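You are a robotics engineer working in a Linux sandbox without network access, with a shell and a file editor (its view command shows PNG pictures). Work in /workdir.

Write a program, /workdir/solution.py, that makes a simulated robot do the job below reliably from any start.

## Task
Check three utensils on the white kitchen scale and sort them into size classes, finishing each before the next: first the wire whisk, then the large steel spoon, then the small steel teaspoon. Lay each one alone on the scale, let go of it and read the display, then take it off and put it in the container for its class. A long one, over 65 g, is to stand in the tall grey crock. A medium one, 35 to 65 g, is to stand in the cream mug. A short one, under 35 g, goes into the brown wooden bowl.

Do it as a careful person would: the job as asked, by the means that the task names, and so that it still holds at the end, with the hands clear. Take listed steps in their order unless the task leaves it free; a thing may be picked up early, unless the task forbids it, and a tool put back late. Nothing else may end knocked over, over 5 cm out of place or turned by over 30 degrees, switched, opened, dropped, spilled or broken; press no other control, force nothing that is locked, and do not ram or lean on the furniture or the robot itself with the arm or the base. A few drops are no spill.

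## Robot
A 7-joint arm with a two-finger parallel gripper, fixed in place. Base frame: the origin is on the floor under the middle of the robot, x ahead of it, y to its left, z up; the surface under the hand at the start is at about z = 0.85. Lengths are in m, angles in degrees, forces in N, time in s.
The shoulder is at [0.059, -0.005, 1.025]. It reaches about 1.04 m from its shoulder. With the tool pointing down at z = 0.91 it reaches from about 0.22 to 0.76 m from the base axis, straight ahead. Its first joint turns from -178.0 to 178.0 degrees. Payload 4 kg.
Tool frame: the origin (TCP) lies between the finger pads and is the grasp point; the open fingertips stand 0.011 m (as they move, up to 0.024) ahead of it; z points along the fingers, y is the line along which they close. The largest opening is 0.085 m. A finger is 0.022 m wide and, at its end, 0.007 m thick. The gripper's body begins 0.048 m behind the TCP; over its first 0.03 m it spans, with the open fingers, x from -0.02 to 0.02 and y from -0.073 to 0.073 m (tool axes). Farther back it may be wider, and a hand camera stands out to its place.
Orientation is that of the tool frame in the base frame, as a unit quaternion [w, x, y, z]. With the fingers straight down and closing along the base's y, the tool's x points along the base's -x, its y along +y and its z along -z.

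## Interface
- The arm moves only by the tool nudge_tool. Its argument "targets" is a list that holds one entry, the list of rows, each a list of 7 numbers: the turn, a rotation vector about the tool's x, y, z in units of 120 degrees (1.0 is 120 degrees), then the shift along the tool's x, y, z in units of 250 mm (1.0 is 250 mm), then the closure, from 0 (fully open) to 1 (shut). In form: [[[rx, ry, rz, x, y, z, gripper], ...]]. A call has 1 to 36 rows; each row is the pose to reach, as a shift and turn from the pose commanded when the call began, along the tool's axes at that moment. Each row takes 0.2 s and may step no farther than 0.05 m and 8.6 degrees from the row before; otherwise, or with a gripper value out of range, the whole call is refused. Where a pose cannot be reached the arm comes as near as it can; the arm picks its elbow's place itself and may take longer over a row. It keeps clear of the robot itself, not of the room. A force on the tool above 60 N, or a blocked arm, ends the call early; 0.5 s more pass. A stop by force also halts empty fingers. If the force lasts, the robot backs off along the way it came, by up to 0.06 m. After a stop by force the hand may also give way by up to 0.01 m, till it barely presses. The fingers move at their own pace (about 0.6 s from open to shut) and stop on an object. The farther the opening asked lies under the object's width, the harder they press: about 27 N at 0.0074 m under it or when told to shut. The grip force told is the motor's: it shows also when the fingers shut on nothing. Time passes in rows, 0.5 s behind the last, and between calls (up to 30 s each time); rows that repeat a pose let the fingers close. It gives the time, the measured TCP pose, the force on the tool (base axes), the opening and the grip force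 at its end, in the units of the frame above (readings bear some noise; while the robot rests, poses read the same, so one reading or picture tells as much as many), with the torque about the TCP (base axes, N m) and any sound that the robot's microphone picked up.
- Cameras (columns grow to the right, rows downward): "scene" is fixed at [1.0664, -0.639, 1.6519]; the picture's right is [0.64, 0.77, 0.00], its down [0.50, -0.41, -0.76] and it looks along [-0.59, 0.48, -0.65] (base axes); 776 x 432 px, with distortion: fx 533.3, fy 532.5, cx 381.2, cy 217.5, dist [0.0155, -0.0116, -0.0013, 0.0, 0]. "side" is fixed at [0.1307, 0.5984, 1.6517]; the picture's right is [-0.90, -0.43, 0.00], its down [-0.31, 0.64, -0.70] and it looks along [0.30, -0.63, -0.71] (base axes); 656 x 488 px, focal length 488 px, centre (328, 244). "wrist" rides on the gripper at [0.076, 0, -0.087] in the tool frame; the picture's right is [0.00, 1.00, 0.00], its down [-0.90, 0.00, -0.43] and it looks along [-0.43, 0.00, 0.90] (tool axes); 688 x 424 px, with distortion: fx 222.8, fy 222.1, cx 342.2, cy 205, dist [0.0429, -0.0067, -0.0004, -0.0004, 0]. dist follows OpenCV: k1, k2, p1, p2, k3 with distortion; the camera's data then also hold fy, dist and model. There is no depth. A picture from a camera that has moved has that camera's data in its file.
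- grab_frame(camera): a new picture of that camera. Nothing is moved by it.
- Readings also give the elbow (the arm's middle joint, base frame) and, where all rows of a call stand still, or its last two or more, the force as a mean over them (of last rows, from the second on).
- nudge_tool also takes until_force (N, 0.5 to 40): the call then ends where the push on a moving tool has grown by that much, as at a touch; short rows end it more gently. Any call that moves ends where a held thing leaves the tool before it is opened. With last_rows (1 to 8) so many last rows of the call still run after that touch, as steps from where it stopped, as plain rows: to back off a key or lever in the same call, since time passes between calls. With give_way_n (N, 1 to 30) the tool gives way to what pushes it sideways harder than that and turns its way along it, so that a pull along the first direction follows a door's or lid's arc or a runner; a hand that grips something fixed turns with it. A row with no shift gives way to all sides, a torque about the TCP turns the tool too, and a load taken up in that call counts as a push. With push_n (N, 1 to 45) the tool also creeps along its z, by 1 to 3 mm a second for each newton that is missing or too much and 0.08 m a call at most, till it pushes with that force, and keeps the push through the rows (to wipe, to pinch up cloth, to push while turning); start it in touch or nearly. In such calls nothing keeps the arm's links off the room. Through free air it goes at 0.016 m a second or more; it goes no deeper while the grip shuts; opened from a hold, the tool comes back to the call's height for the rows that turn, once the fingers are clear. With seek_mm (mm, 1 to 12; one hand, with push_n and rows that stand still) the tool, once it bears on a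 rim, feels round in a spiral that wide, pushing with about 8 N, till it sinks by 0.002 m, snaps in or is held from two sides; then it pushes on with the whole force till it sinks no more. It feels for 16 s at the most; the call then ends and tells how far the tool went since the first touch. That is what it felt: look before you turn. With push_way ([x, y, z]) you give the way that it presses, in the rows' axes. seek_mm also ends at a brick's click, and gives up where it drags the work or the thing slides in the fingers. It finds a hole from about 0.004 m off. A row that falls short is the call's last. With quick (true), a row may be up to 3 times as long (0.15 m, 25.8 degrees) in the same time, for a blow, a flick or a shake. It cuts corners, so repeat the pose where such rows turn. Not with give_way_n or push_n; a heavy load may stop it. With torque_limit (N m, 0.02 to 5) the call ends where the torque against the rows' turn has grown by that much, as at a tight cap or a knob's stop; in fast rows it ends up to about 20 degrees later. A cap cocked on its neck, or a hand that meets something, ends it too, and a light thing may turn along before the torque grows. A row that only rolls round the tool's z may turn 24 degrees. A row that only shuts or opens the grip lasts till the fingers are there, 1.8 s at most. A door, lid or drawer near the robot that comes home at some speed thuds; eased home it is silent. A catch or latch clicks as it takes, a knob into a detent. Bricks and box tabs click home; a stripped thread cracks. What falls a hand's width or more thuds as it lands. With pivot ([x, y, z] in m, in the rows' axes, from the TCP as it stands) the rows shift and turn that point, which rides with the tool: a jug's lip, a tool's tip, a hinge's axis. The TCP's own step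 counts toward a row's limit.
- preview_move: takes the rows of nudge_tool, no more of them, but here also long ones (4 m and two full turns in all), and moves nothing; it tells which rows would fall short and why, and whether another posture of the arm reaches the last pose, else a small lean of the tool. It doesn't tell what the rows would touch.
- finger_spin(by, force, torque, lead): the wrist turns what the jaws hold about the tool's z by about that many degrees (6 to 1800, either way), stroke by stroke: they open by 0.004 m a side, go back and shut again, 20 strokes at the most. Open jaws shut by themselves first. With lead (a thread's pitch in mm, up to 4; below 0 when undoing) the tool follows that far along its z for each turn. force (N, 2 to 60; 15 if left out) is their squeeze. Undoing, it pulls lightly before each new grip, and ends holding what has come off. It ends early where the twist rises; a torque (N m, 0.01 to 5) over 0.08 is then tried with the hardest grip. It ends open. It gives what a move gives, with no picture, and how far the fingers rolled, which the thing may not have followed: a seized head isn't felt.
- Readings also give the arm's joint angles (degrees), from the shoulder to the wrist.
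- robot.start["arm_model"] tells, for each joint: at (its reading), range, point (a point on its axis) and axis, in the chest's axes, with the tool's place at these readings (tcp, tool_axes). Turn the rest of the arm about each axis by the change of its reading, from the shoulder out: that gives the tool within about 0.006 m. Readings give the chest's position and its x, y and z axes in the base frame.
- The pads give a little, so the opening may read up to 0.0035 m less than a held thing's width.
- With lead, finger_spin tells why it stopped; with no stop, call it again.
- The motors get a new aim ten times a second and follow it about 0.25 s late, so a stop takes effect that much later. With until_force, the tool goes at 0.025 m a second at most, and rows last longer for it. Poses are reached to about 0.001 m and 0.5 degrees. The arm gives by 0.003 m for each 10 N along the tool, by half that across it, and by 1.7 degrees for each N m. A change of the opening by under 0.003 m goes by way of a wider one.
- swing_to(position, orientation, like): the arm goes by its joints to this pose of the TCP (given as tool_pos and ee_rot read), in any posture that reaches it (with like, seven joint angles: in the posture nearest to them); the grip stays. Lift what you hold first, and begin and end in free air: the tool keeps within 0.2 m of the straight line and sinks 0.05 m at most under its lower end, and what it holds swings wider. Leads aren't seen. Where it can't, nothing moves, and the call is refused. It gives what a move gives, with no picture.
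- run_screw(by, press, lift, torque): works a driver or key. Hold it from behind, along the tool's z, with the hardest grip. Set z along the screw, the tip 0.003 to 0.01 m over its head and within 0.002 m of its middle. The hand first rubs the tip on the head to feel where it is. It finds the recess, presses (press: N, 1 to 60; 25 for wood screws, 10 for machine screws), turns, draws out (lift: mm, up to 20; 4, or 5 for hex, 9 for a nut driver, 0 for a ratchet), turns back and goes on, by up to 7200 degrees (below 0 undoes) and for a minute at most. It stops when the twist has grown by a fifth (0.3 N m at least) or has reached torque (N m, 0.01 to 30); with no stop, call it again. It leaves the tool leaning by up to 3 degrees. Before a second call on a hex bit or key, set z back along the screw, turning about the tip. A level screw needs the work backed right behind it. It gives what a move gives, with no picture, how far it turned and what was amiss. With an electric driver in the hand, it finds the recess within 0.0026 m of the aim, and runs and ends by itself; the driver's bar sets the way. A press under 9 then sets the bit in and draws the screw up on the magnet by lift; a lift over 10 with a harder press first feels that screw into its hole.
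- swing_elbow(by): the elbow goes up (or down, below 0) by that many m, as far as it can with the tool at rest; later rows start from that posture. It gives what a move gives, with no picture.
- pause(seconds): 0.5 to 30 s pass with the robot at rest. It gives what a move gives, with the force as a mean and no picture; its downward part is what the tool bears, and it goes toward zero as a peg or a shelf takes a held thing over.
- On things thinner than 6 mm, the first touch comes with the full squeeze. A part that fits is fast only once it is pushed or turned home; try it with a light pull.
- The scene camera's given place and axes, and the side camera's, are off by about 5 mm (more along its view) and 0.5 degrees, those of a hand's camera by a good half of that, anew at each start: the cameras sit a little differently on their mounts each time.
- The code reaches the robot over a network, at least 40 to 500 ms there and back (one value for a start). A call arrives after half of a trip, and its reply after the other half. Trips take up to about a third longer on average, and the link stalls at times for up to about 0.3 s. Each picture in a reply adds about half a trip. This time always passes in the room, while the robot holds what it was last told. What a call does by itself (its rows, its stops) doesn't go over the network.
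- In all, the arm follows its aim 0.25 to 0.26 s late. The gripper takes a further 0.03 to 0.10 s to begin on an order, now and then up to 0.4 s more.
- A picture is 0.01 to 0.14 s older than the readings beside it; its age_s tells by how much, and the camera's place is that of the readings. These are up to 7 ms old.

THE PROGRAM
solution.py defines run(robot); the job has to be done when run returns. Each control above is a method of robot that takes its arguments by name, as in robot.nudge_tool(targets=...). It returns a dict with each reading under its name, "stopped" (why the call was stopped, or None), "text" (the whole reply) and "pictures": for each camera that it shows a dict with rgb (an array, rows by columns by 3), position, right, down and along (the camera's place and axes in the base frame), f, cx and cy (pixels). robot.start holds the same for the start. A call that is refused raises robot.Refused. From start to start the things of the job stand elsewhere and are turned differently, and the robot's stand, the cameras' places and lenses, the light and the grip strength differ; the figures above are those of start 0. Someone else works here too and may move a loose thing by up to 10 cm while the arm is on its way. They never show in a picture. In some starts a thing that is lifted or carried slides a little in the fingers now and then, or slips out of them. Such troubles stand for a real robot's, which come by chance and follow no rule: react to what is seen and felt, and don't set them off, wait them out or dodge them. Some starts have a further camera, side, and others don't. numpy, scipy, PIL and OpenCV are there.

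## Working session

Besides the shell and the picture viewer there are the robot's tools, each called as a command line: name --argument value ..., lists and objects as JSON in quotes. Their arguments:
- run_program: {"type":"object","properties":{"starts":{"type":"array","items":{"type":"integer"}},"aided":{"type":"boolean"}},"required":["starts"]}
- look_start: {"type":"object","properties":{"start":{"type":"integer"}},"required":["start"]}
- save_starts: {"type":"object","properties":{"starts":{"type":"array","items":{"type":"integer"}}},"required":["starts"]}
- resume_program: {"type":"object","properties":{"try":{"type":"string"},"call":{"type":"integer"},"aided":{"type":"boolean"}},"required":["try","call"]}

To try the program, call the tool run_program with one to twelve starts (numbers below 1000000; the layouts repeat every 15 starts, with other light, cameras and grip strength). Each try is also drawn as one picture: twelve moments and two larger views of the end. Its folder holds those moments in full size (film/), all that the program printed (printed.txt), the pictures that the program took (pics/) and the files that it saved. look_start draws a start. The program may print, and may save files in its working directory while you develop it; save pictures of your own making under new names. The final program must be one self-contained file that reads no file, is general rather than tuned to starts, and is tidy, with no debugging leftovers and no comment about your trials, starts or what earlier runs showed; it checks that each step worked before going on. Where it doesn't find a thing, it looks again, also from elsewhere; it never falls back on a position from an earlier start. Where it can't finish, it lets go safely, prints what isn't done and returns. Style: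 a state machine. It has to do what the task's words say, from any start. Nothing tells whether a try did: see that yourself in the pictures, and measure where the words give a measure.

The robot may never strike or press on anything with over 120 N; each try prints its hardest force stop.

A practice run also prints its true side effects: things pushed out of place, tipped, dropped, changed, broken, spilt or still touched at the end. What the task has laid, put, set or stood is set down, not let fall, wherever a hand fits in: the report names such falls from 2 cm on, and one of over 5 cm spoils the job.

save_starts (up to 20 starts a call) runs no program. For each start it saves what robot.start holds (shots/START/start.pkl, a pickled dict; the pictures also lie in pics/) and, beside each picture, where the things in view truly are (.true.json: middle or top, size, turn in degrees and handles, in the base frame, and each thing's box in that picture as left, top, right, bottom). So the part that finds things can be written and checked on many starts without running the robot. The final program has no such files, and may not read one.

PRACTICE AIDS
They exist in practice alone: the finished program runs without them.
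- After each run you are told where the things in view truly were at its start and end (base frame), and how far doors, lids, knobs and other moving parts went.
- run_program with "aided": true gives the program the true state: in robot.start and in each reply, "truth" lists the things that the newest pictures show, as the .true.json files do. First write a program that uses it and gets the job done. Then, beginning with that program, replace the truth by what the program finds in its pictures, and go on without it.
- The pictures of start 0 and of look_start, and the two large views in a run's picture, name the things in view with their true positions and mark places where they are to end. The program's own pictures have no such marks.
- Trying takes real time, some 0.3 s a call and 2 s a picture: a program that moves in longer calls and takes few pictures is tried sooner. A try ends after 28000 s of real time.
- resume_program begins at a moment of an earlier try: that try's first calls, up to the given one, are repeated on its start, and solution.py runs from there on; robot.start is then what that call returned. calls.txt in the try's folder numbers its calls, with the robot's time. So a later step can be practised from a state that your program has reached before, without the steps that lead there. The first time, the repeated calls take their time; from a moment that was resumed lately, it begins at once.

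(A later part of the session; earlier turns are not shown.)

View /workdir/tmp/s.png

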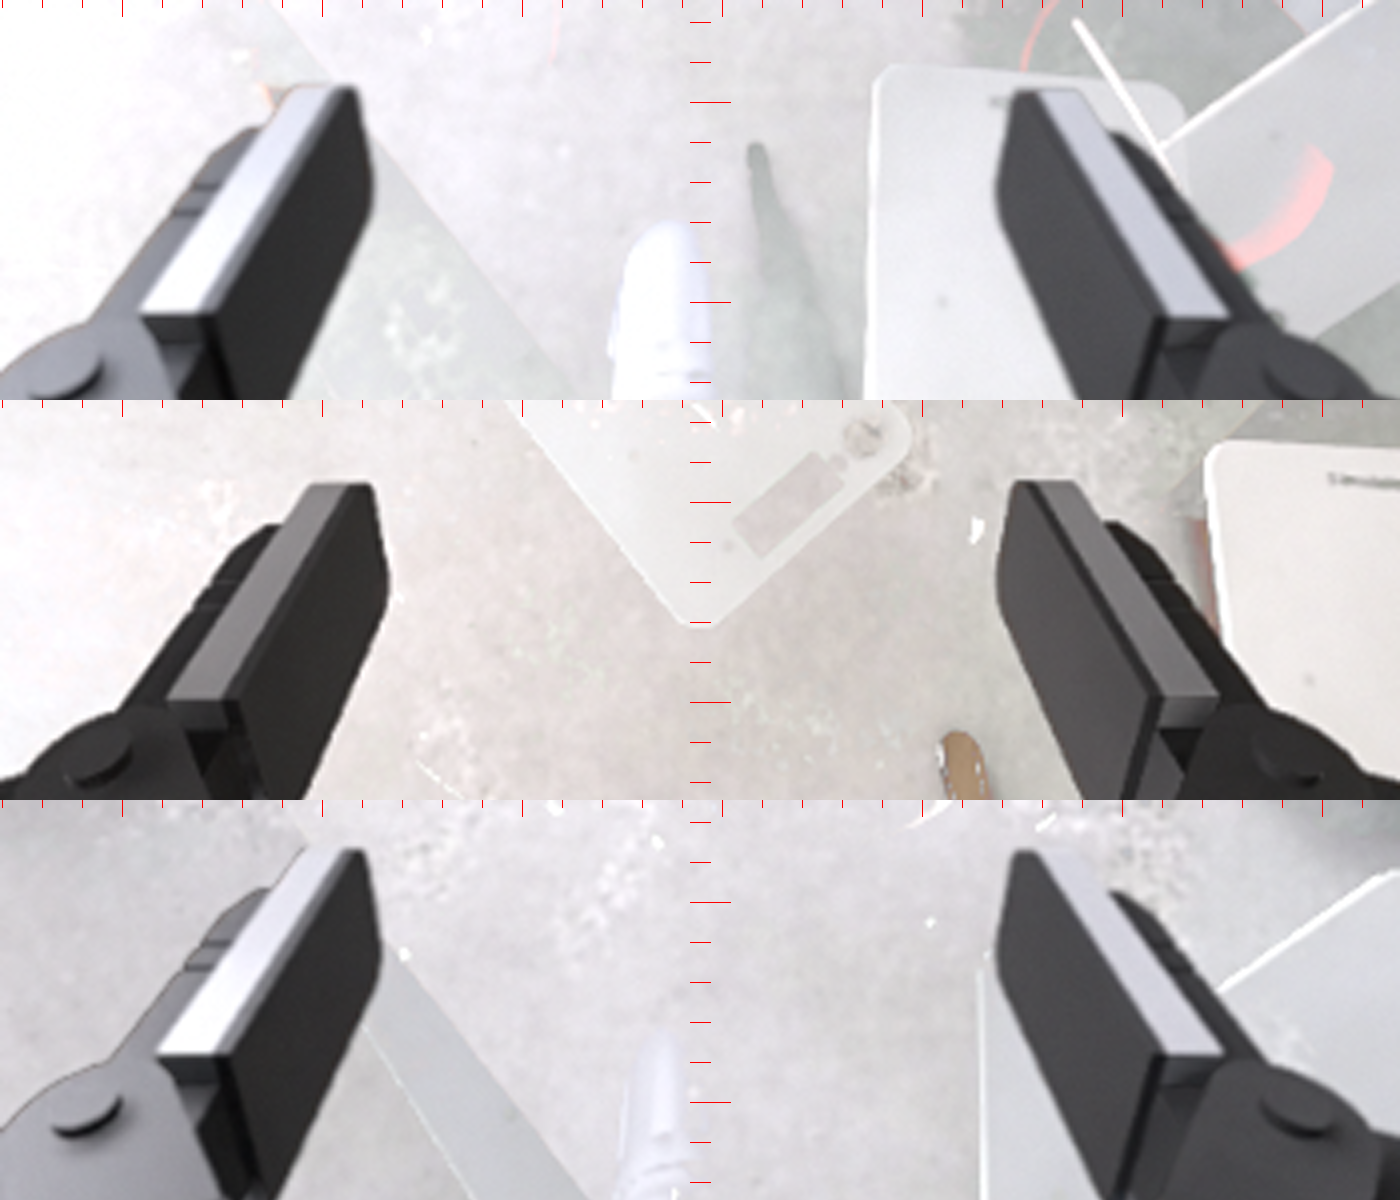

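```bash
cd /workdir; ls; ls dev tmp runs; cat b_aided.sh; cat dev/a_head.py dev/b1_view.py
```

```text
b_aided.sh
dev
pics
runs
shots
solution.py
start0
tmp
dev:
a_head.py
b1_view.py
b2_find.py
b_vision.py
c_arm.py
d_job.py
data.py
exp1.py
exp2.py
kin.py
mot0.py
sheet.py
show.py
z_truth.py

runs:
002_start7
003_start0
004_start0
005_start0
006_start0
007_start1
007_start10
007_start2
007_start3
007_start4
007_start5
007_start6
007_start7
007_start8
007_start9

tmp:
avg.py
ev1.py
hand.py
m_scene_0.png
m_scene_12.png
m_scene_6.png
m_side_0.png
m_side_12.png
m_side_6.png
m_wrist_0.png
m_wrist_12.png
m_wrist_6.png
o.txt
rd.py
s.png
tab.py
v2.py
v3.py
cat dev/a_head.py dev/b_vision.py dev/c_arm.py dev/d_job.py dev/z_truth.py > solution.py
"""Weigh a whisk, a tablespoon and a teaspoon and sort them by what the scale shows.

Lengths are in metres and angles in radians. A pose is a 4 x 4 matrix in the base frame. The own
frame of a utensil or of the scale lies under its middle, on the surface that bears it, with z up
and x towards the utensil's head or away from the scale's display.
"""
from dataclasses import dataclass

import cv2
import numpy as np
from scipy import fft, ndimage, optimize
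from scipy.spatial.transform import Rotation

rad = np.radians
UP = np.array([0.0, 0.0, 1.0])
COUNTER_Z = 0.85


@dataclass(frozen=True)
class Utensil:
    name: str
    outline: tuple      # (x, half width, height of the edge) from the handle's end to the tip
    neck_x: float       # where the head begins
    grip_x: float       # where the fingers take the handle
    grip_width: tuple   # openings that the hand may read while it holds the handle
    grip_tilt: float    # lean of the hand towards the head when it is to be stood up

    @property
    def length(self):
        return self.outline[-1][0] - self.outline[0][0]

    @property
    def tip(self):
        return np.array([self.outline[-1][0], 0.0, self.outline[-1][2]])


@dataclass(frozen=True)
class Vessel:
    name: str
    radius: float       # of the rim's outer edge
    wall: float
    height: float
    lean: float         # from upright, of a utensil as it is set down in it
    tip_offset: float   # of the utensil's tip from the middle of the floor


WHISK = Utensil("whisk", (
    (-0.113, 0.0, 0.010), (-0.111, 0.010, 0.010), (-0.007, 0.010, 0.016), (-0.005, 0.0055, 0.016),
    (0.003, 0.0045, 0.017), (0.020, 0.0065, 0.018), (0.045, 0.013, 0.020), (0.070, 0.020, 0.022),
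    (0.092, 0.023, 0.023), (0.110, 0.0195, 0.024), (0.121, 0.011, 0.024), (0.125, 0.0, 0.024)),
    0.020, -0.075, (0.012, 0.026), rad(12))
TABLESPOON = Utensil("tablespoon", (
    (-0.098, 0.0, 0.003), (-0.094, 0.006, 0.003), (-0.083, 0.0105, 0.003), (-0.062, 0.008, 0.006),
    (-0.030, 0.0048, 0.011), (0.015, 0.0022, 0.016), (0.030, 0.003, 0.011), (0.037, 0.0125, 0.010),
    (0.048, 0.0185, 0.010), (0.062, 0.0205, 0.011), (0.078, 0.018, 0.012), (0.092, 0.0105, 0.013),
    (0.099, 0.0, 0.014)),
    0.030, -0.040, (0.004, 0.022), 0.0)
TEASPOON = Utensil("teaspoon", (
    (-0.070, 0.0, 0.002), (-0.067, 0.0042, 0.002), (-0.030, 0.0035, 0.007), (0.012, 0.0018, 0.011),
    (0.023, 0.0025, 0.008), (0.030, 0.0095, 0.007), (0.037, 0.0128, 0.007), (0.045, 0.014, 0.008),
    (0.058, 0.0115, 0.009), (0.066, 0.007, 0.010), (0.070, 0.0, 0.010)),
    0.023, -0.030, (0.003, 0.013), 0.0)
UTENSILS = (WHISK, TABLESPOON, TEASPOON)

CROCK = Vessel("crock", 0.0615, 0.006, 0.160, rad(20), 0.020)
MUG = Vessel("mug", 0.039, 0.004, 0.095, rad(21), 0.014)
BOWL = Vessel("bowl", 0.077, 0.005, 0.063, rad(64), 0.035)
VESSELS = (CROCK, MUG, BOWL)
VESSEL_FLOOR = 0.010

SCALE_SIZE = (0.220, 0.170)
SCALE_HEIGHT = 0.018
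PAN_X = 0.018
DISPLAY_X, DISPLAY_SIZE = -0.086, (0.024, 0.060)
BUTTON_Y, BUTTON_RADIUS = -0.055, 0.009


def vessel_for(grams):
    return CROCK if grams > 65 else MUG if grams >= 35 else BOWL


# ---------------------------------------------------------------- geometry

def pose(position=(0, 0, 0), yaw=0.0, pitch=0.0):
    """A frame turned about z by yaw and then about its own y by pitch."""
    T = np.eye(4)
    T[:3, :3] = Rotation.from_euler("ZY", [yaw, pitch]).as_matrix()
    T[:3, 3] = position
    return T


def hand_pose(position, yaw, pitch=0.0):
    """Fingers down with the camera on the side of yaw, then swung up towards that side by pitch."""
    return pose(position, yaw + np.pi, np.pi + pitch)


def moved(T, shift):
    T = T.copy()
    T[:3, 3] += shift
    return T


def apply(T, points):
    return np.asarray(points, float) @ T[:3, :3].T + T[:3, 3]


def heading(angle):
    return np.array([np.cos(angle), np.sin(angle), 0.0])


def yaw_of(T):
    return np.arctan2(T[1, 0], T[0, 0])


def wrap(angle):
    return (angle + np.pi) % (2 * np.pi) - np.pi


def difference(A, B):
    """Shift and rotation vector that lead from pose A to pose B, in A's axes."""
    D = np.linalg.inv(A) @ B
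    return D[:3, 3], Rotation.from_matrix(D[:3, :3]).as_rotvec()


def close_to(A, B, distance, angle):
    shift, turn = difference(A, B)
    return np.linalg.norm(shift) <= distance and np.linalg.norm(turn) <= angle


def line(A, B, step, turn_step):
    """Evenly spaced poses after A up to B."""
    shift, turn = difference(A, B)
    count = max(1, int(np.ceil(max(np.linalg.norm(shift) / step, np.linalg.norm(turn) / turn_step))))
    poses = []
    for part in np.arange(1, count + 1) / count:
        D = np.eye(4)
        D[:3, :3] = Rotation.from_rotvec(part * turn).as_matrix()
        D[:3, 3] = part * shift
        poses.append(A @ D)
    return poses


# ---------------------------------------------------------------- pictures

# The left finger's outline in the wrist picture, with the hand shut and fully open.
FINGER_SHUT = np.array([(346, 226), (316, 226), (300, 268), (250, 280), (50, 424), (346, 424), (346, 320), (346, 290)])
FINGER_OPEN = np.array([(268, 240), (238, 240), (175, 298), (104, 316), (-30, 424), (262, 424), (244, 326), (268, 294)])


class View:
    """A picture with its camera. The wrist camera's own hand is masked out."""

    def __init__(self, picture, opening=None):
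        self.position = np.array(picture["position"], float)
        self.axes = np.array([picture["right"], picture["down"], picture["along"]], float)
        self.focal = np.array([picture["f"], picture.get("fy", picture["f"])])
        self.centre = np.array([picture["cx"], picture["cy"]])
        self.dist = np.array(picture.get("dist", np.zeros(5)), float)
        self.rgb = np.array(picture["rgb"], np.float32)
        self.clear = np.ones(self.rgb.shape[:2], np.float32)
        if opening is not None:
            left = FINGER_SHUT + (FINGER_OPEN - FINGER_SHUT) * np.clip(opening / 0.085, 0, 1)
            right = left * (-1, 1) + (2 * self.centre[0] + 3, 0)
            for finger in (left, right):
                cv2.fillPoly(self.clear, [finger.round().astype(np.int32)], 0)
            self.clear[364:, 230:460] = 0
        # The colour cast, from the nearly grey pixels, which are mostly counter.
        pixels = self.rgb[::4, ::4][self.clear[::4, ::4] > 0]
        high, low = pixels.max(axis=1), pixels.min(axis=1)
        grey = pixels[(high - low < 0.25 * high) & (high > 50) & (high < 245)]
        logs = np.log(grey + 8) if len(grey) > 200 else np.zeros((1, 3))
        self.cast = np.median(logs - logs.mean(axis=1, keepdims=True), axis=0).astype(np.float32)

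    def project(self, points):
        """Pixel columns and rows of points, and the length that a pixel covers there."""
        x, y, depth = np.moveaxis((np.asarray(points) - self.position) @ self.axes.T, -1, 0)
        ahead = depth > 0.45 * np.hypot(x, y)
        depth = np.where(ahead, depth, 1.0)
        x, y = x / depth, y / depth
        k1, k2, p1, p2, k3 = self.dist
        r2 = x * x + y * y
        radial = 1 + r2 * (k1 + r2 * (k2 + r2 * k3))
        u = self.focal[0] * (x * radial + 2 * p1 * x * y + p2 * (r2 + 2 * x * x)) + self.centre[0]
        v = self.focal[1] * (y * radial + p1 * (r2 + 2 * y * y) + 2 * p2 * x * y) + self.centre[1]
        return np.where(ahead, u - 0.5, -9), np.where(ahead, v - 0.5, -9), depth / self.focal[0]

    def hide(self, spheres):
        """Mask out what spheres (x, y, z, radius) in the base frame cover."""
        for u, v, pixel, radius in zip(*self.project(spheres[:, :3]), spheres[:, 3]):
            if (u, v) != (-9, -9):
                cv2.circle(self.clear, (int(u), int(v)), int(radius / pixel) + 3, 0, -1)

    def sample(self, points):
        """Log colours, free of the cast, at a 2-D array of points, and how well each is seen."""
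        u, v, pixel = (a.astype(np.float32) for a in self.project(points))
        colours = cv2.remap(self.rgb, u, v, cv2.INTER_LINEAR, borderMode=cv2.BORDER_REPLICATE)
        seen = cv2.remap(self.clear, u, v, cv2.INTER_LINEAR) > 0.99
        ray = self.position - points
        steepness = np.abs(ray[..., 2]) / np.linalg.norm(ray, axis=-1)
        return np.log(colours + 8) - self.cast, (seen * steepness ** 2 * (0.002 / pixel) ** 2).astype(np.float32)


def grid(T, half_x, half_y, step):
    """Points on the xy plane of frame T: rows run along its y, columns along its x."""
    xs, ys = (np.arange(-round(half / step), round(half / step) + 1) * step for half in (half_x, half_y))
    return apply(T, np.dstack([*np.meshgrid(xs, ys), np.zeros((len(ys), len(xs)))]))
```

```bash
cd /workdir; cat dev/b2_find.py; cat dev/data.py dev/sheet.py dev/show.py; cat tmp/ev1.py
```

```text
# ---------------------------------------------------------------- finding things by their edges

def edges_along(corners, part, spacing=0.002):
    """Rows (x, y, angle of the normal, part) along a line through the corners."""
    corners = np.array(corners, float)
    run = np.r_[0, np.cumsum(np.linalg.norm(np.diff(corners, axis=0), axis=1))]
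    marks = np.linspace(0, run[-1], max(2, int(run[-1] / spacing)) + 1)
    ends = np.c_[np.interp(marks, run, corners[:, 0]), np.interp(marks, run, corners[:, 1])]
    dx, dy = np.diff(ends, axis=0).T
    return np.c_[(ends[1:] + ends[:-1]) / 2, np.arctan2(dy, dx) + np.pi / 2, np.full(len(dx), part)]


def arc(centre, radius, start, end):
    angles = np.linspace(start, end, 24)
    return np.c_[centre[0] + radius * np.cos(angles), centre[1] + radius * np.sin(angles)]


def vessel_edges(vessel):
    """Both edges of the rim, in four quarters."""
    return np.vstack([edges_along(arc((0, 0), radius, k * np.pi / 2, (k + 1) * np.pi / 2), k)
                      for k in range(4) for radius in (vessel.radius, vessel.radius - vessel.wall)])


def scale_edges():
    """Parts: the long sides, the short sides, and the display with the button."""
    x, y = np.array(SCALE_SIZE) / 2
    dx, dy = np.array(DISPLAY_SIZE) / 2
    edges = [edges_along(arc((DISPLAY_X, BUTTON_Y), BUTTON_RADIUS, 0, 2 * np.pi), 2, 0.001)]
    for side in (-1, 1):
        edges += [edges_along([(0.018 - x, side * y), (x - 0.018, side * y)], 0),
                  edges_along([(side * x, 0.018 - y), (side * x, y - 0.018)], 1),
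                  edges_along([(DISPLAY_X + side * dx, -dy), (DISPLAY_X + side * dx, dy)], 2),
                  edges_along([(DISPLAY_X - dx, side * dy), (DISPLAY_X + dx, side * dy)], 2)]
    return np.vstack(edges)


def utensil_edges(utensil):
    """Parts: the handle, the two sides of the head, the tip, and a whisk's inner wires."""
    outline = np.array(utensil.outline)[:, :2]
    handle, head = outline[outline[:, 0] <= utensil.neck_x], outline[outline[:, 0] >= utensil.neck_x]
    edges = []
    for part, side in ((1, -1), (2, 1)):
        edges += [edges_along(handle * (1, side), 0), edges_along(head[:-2] * (1, side), part),
                  edges_along(head[-3:] * (1, side), 3)]
        if utensil is WHISK:
            edges += [edges_along(head[:-3] * (1, side * share), 4) for share in (0.25, 0.6)]
    return np.vstack(edges)


class EdgeMap:
    """What several views show of a surface: its colours and the strength and direction of its edges.

    An edge is a complex number of size 0 to 1 with twice its normal's angle, so that it matches
    whether the thing is lighter or darker than its ground.
    """

    def __init__(self, views, T, half_x, half_y, step, relief=None):
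        self.frame, self.step = T, step
        points = grid(T, half_x, half_y, step)
        self.middle = (np.array(points.shape[1::-1]) - 1) / 2
        if relief is not None:
            points[..., 2] += np.interp((np.arange(points.shape[1]) - self.middle[0]) * step, *relief)
        edges, colours, total = 0, 0, 0
        for view in views:
            colour, weight = view.sample(points)
            weight = cv2.erode(weight, np.ones((3, 3)))
            slope = (cv2.Sobel(colour, -1, 1, 0) + 1j * cv2.Sobel(colour, -1, 0, 1)) / 8
            tensor = ndimage.gaussian_filter((slope ** 2).mean(axis=2), 0.7)
            energy = ndimage.gaussian_filter((np.abs(slope) ** 2).mean(axis=2), 0.7)
            edges = edges + weight * tensor / (energy + EDGE_SLOPE ** 2)
            colours = colours + weight[..., None] * colour
            total = total + weight
        self.seen = (total > 0.02).astype(np.float32)
        self.quality = total.sum() / max(self.seen.sum(), 1)
        self.edges = (edges / (total + 0.02)).astype(np.complex64)
        self.colours = colours / (total[..., None] + 1e-9)

    def at(self, layer, place, points):
        """A layer's values at points given about a place (x, y, yaw) on the map."""
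        spots = (place[0] + 1j * place[1] + (points[:, 0] + 1j * points[:, 1]) * np.exp(1j * place[2])) / self.step
        return ndimage.map_coordinates(layer, [spots.imag + self.middle[1], spots.real + self.middle[0]], order=1)

    def agreement(self, edges, place):
        return (self.at(self.edges, place, edges) * np.exp(-2j * (edges[:, 2] + place[2]))).real

    def part_scores(self, edges, place):
        """Mean agreement of each part, and the share of it that is in sight."""
        parts = edges[:, 3].astype(int)
        seen = np.bincount(parts, self.at(self.seen, place, edges))
        return np.bincount(parts, self.agreement(edges, place)) / np.maximum(seen, 1), seen / np.bincount(parts)

    def peaks(self, edges, turns, count, within=None):
        """The places at which the edges fit best, and fit better than just around."""
        reach = int(np.hypot(edges[:, 0], edges[:, 1]).max() / self.step) + 2
        shape = [fft.next_fast_len(size + reach) for size in self.edges.shape]
        spectrum = fft.fft2(self.edges - ndimage.gaussian_filter(self.edges, 0.012 / self.step), shape)
        weights = part_weights(edges)
        best, best_turn = np.full(self.edges.shape, -1, np.float32), np.zeros(self.edges.shape)
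        for turn in turns:
            spots = -(edges[:, 0] + 1j * edges[:, 1]) * np.exp(1j * turn) / self.step
            kernel = np.zeros(shape, np.complex64)
            np.add.at(kernel, (np.rint(spots.imag).astype(int), np.rint(spots.real).astype(int)),
                      weights * np.exp(-2j * (edges[:, 2] + turn)))
            score = fft.ifft2(spectrum * fft.fft2(kernel)).real[:best.shape[0], :best.shape[1]]
            best_turn[score > best] = turn
            best = np.maximum(best, score)
        tops = best == ndimage.maximum_filter(best, int(0.016 / self.step) | 1)
        rows, columns = np.nonzero(tops)
        places = np.c_[(np.c_[columns, rows] - self.middle) * self.step, best_turn[tops]]
        places = places[np.argsort(-best[tops])]
        return [place for place in places if within is None or within(self.pose_at(place)[:3, 3])][:count]

    def settle(self, edges, place):
        """The nearby place with the best fit."""
        weights, unit = part_weights(edges), np.array([0.002, 0.002, 0.025])
        found = optimize.minimize(lambda d: -weights @ self.agreement(edges, place + d * unit), np.zeros(3),
                                  method="Nelder-Mead",
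                                  options={"initial_simplex": np.eye(4, 3, -1), "xatol": 0.08, "fatol": 1e-3})
        return place + found.x * unit

    def pose_at(self, place):
        return self.frame @ pose((place[0], place[1], 0), place[2])


def part_weights(edges):
    parts = edges[:, 3].astype(int)
    weights = np.bincount(parts)[parts] ** -0.5
    return weights / weights.sum()


EDGE_SLOPE = 0.025
WORK_AREA = pose((0.45, 0.05, COUNTER_Z)), 0.55, 0.85


def within_reach(point):
    return 0.2 < np.hypot(*point[:2]) < 0.98


def search(views, edges, height, turns, step, near=None, span=0.15, count=6):
    """Likely poses of a thing, all over the work area or within a span of a pose."""
    if near is None:
        T, half_x, half_y = WORK_AREA
        within = within_reach
    else:
        T, half_x = pose(near[:3, 3]), span + np.hypot(edges[:, 0], edges[:, 1]).max()
        half_y = half_x
        within = lambda point: np.linalg.norm((point - near[:3, 3])[:2]) <= span
    chart = EdgeMap(views, moved(T, UP * height), half_x, half_y, step)
    return [moved(chart.pose_at(place), -UP * height) for place in chart.peaks(edges, turns, count, within)]


def tint(chart, place, points):
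    """How red, how yellow and how light the surface is at points about a place."""
    points = points[chart.at(chart.seen, place, points) > 0.9]
    if not len(points):
        return np.zeros(3)
    red, green, blue = (np.median(chart.at(chart.colours[..., k], place, points)) for k in range(3))
    return np.array([red - green, (red + green) / 2 - blue, green])


def judge_vessel(view, vessel, T):
    edges, half = vessel_edges(vessel), vessel.radius + 0.02
    chart = EdgeMap([view], moved(pose(T[:3, 3]), UP * vessel.height), half, half, 0.0015)
    if chart.part_scores(edges, np.zeros(3))[1].mean() < 0.6:
        return None
    place = chart.settle(edges, np.zeros(3))
    scores, seen = chart.part_scores(edges, place)
    colour = tint(chart, place, arc((0, 0), vessel.radius - 0.009, 0, 2 * np.pi))
    score = np.mean(np.maximum(scores[seen > 0.3], 0.01) ** 0.5) ** 2
    return score, moved(pose(chart.pose_at(place)[:3, 3]), -UP * vessel.height), chart.quality * seen.mean(), colour


def judge_scale(view, T):
    edges = scale_edges()
    chart = EdgeMap([view], moved(T, UP * SCALE_HEIGHT), 0.13, 0.105, 0.0015)
    if chart.part_scores(edges, np.zeros(3))[1].min() < 0.3:
        return None
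    place = chart.settle(edges, np.zeros(3))
    scores, seen = chart.part_scores(edges, place)
    return np.exp(np.log(np.maximum(scores, 0.01)).mean()), moved(chart.pose_at(place), -UP * SCALE_HEIGHT), chart.quality * seen.mean(), scores


def judge_utensil(view, utensil, T):
    edges = utensil_edges(utensil)
    x, half, height = np.array(utensil.outline).T
    chart = EdgeMap([view], T, x[-1] + 0.03, 0.045, 0.001, (x, height))
    if chart.part_scores(edges, np.zeros(3))[1].min() < 0.5:
        return None
    place = chart.settle(edges, np.zeros(3))
    scores, seen = chart.part_scores(edges, place)
    around = edges[edges[:, 3] < 4]
    outward = np.c_[np.cos(around[:, 2]), np.sin(around[:, 2])] * np.sign(around[:, 1:2] * np.sin(around[:, 2:3]))
    around[:, :2] += 0.012 * outward
    clutter = np.mean(np.abs(chart.at(chart.edges, place, around)))
    colour = tint(chart, place, np.c_[np.linspace(x[0], x[-1], 30), np.zeros(30)])
    return np.exp(np.log(np.maximum(scores, 0.01)).mean()), chart.pose_at(place), chart.quality * seen.mean(), (*scores, clutter, *colour[:2])


def pooled(judge, views, *args):
    fits = [fit for fit in (judge(view, *args) for view in views) if fit]
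    if not fits:
        return 0.0, args[-1], None
    scores, poses, weights, extra = (np.array(column) for column in zip(*fits))
    best = poses[np.argmax(scores * weights)]
    T = best.copy()
    T[:3, 3] = np.average(poses[:, :3, 3], axis=0, weights=weights * scores ** 2)
    return np.average(scores, weights=weights), T, (*np.average(extra, axis=0, weights=weights), len(fits))


import pickle,glob,cv2,numpy as np,sys
sys.path.insert(0,'/workdir/dev')
from sheet import sheet,lab
def load(*parts):
    ns={'__name__':'sol'}
    import types; m=types.ModuleType('sol'); sys.modules['sol']=m
    exec(compile(''.join(open('/workdir/dev/'+p+'.py').read() for p in parts),'sol','exec'),m.__dict__); return m
def runs(pat):
    out=[]
    for p in pat.split():
        out+=sorted(glob.glob('/workdir/runs/'+p+'*'),key=lambda d:int(d.split('start')[1].split('_')[0]))
    return out
def meta(d):
    M=pickle.load(open(d+'/meta.pkl','rb'))
    for i,m in enumerate(M): m['file']=f'{d}/v{i:03d}.png'; m['i']=i
    return M
def view(S,m):
    p=dict(m,rgb=cv2.imread(m['file'])[:,:,::-1]); v=S.View(p,m['opening'] if m['cam']=='wrist' else None)
    if m.get('held') is not None and m['cam']=='wrist' and hasattr(S,'utensil_spheres'):
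        u=[u for u in S.UTENSILS if u.name==m['utensil']][0]; v.hide(S.utensil_spheres(u,m['tool']@m['held']))
    v.hide(np.array([(0.06,0,z,0.06) for z in np.arange(0.76,1.15,0.03)]+[(-0.05,0.165,z,0.04) for z in np.arange(0.76,1.3,0.03)]))
    return v
def true_pose(S,m,n):
    t=m['truth'].get(n)
    if t is None: return None
    c=np.array(t['centre']); y=np.radians(t['yaw'])
    if n=='mug': c=c-0.019*S.heading(y)
    if n=='kitchen scale': y+=np.pi/2
    return S.pose(np.r_[c[:2],0.868 if c[2]>0.8735 and n in('teaspoon','tablespoon') or c[2]>0.878 and n=='whisk' else 0.85],y)
def u8(l): return np.clip(np.exp(l)-8,0,255).astype(np.uint8)
import pickle,sys,cv2,numpy as np
def sheet(ims,out,cols=2,size=None):
    if size: ims=[cv2.resize(i,size,interpolation=cv2.INTER_AREA if size[0]<i.shape[1] else cv2.INTER_CUBIC) for i in ims]
    h=max(i.shape[0] for i in ims); w=max(i.shape[1] for i in ims)
    rows=(len(ims)+cols-1)//cols; S=np.zeros((rows*h,cols*w,3),np.uint8)
    for k,i in enumerate(ims):
        if i.ndim==2: i=np.dstack([i]*3)
        S[k//cols*h:k//cols*h+i.shape[0],k%cols*w:k%cols*w+i.shape[1]]=i
    cv2.imwrite(out,S[:,:,::-1])
def lab(im,t):
    im=np.ascontiguousarray(im).copy(); cv2.putText(im,str(t),(3,16),0,0.55,(255,0,0),2); return im
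if __name__=='__main__':
    P=pickle.load(open(sys.argv[1]+'/pics.pkl','rb')); idx=eval(sys.argv[2]); cols=int(sys.argv[3]) if len(sys.argv)>3 else 2
    sc=float(sys.argv[4]) if len(sys.argv)>4 else 1
    sheet([lab(cv2.resize(P[i]['rgb'],None,fx=sc,fy=sc,interpolation=cv2.INTER_AREA),f"{i} {P[i].get('name','')}") for i in idx],'tmp/s.png',cols)
import pickle,sys,cv2,glob
sys.path.insert(0,'dev')
from sheet import *
d=glob.glob('runs/'+sys.argv[1]+'*')[0]
M=pickle.load(open(d+'/meta.pkl','rb')); idx=eval(sys.argv[2]); cols=int(sys.argv[3]); w=int(sys.argv[4])
sheet([lab(cv2.resize(cv2.imread(f'{d}/v{i:03d}.png')[:,:,::-1],(w,int(w*0.6)),interpolation=cv2.INTER_AREA),f"{i} {M[i]['tag']}") for i in idx],'tmp/s.png',cols)
import sys,time; sys.path.insert(0,'dev')
from data import *
S=load('a_head','b1_view','b2_find'); np.set_printoptions(precision=2,suppress=True,linewidth=200)
what=sys.argv[1]
for d in runs(sys.argv[2]):
    M=[m for m in meta(d) if m['tag']=='survey'][:7]; V=[view(S,m) for m in M if m['cam']=='wrist']; tr={}
    for m in M: tr.update(m['truth'])
    m=dict(truth=tr); t0=time.time(); print(d.split('start')[1],end='')
    def rep(name,J):
        T=true_pose(S,m,name); J=sorted(J,key=lambda j:-j[0])
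        ok=lambda j:np.linalg.norm((j[1]-T)[:2,3])<0.015 and (name in('mug','utensil crock','wooden bowl') or abs(S.wrap(S.yaw_of(j[1])-S.yaw_of(T)))<0.2)
        g=[j for j in J if ok(j)]; b=[j for j in J if not ok(j)]
        f=lambda j:f"{j[0]:.2f} {np.array(j[2]) if j[2] else ''}"
        print(f"\t{name[-5:]}",(f(g[0])+f" e{1000*np.linalg.norm((g[0][1]-T)[:2,3]):.0f}") if g else 'MISS',' | ',(f(b[0])+min([(np.linalg.norm(b[0][1][:2,3]-t.get('centre',[9,9])[:2]),' '+k[:5]) for k,t in tr.items()]+[(0.1,' -')])[1]) if b else '',end='' if what!='u' else '\n')
    if what=='v':
        for v,n in zip(S.VESSELS,('utensil crock','mug','wooden bowl')):
            rep(n,[S.pooled(S.judge_vessel,V,v,T) for T in S.search(V,S.vessel_edges(v),v.height,[0],0.003)])
    if what=='s': rep('kitchen scale',[S.pooled(S.judge_scale,V,T) for T in S.search(V,S.scale_edges(),0.018,np.radians(np.arange(0,360,4)),0.003)])
    if what=='u':
        for u in S.UTENSILS:
            rep(u.name,[S.pooled(S.judge_utensil,V,u,T) for T in S.search(V,S.utensil_edges(u),u.outline[-4][2],np.radians(np.arange(0,360,4)),0.0025,count=10)])
    print('  %.1fs'%(time.time()-t0)) if what!='u' else 0
```

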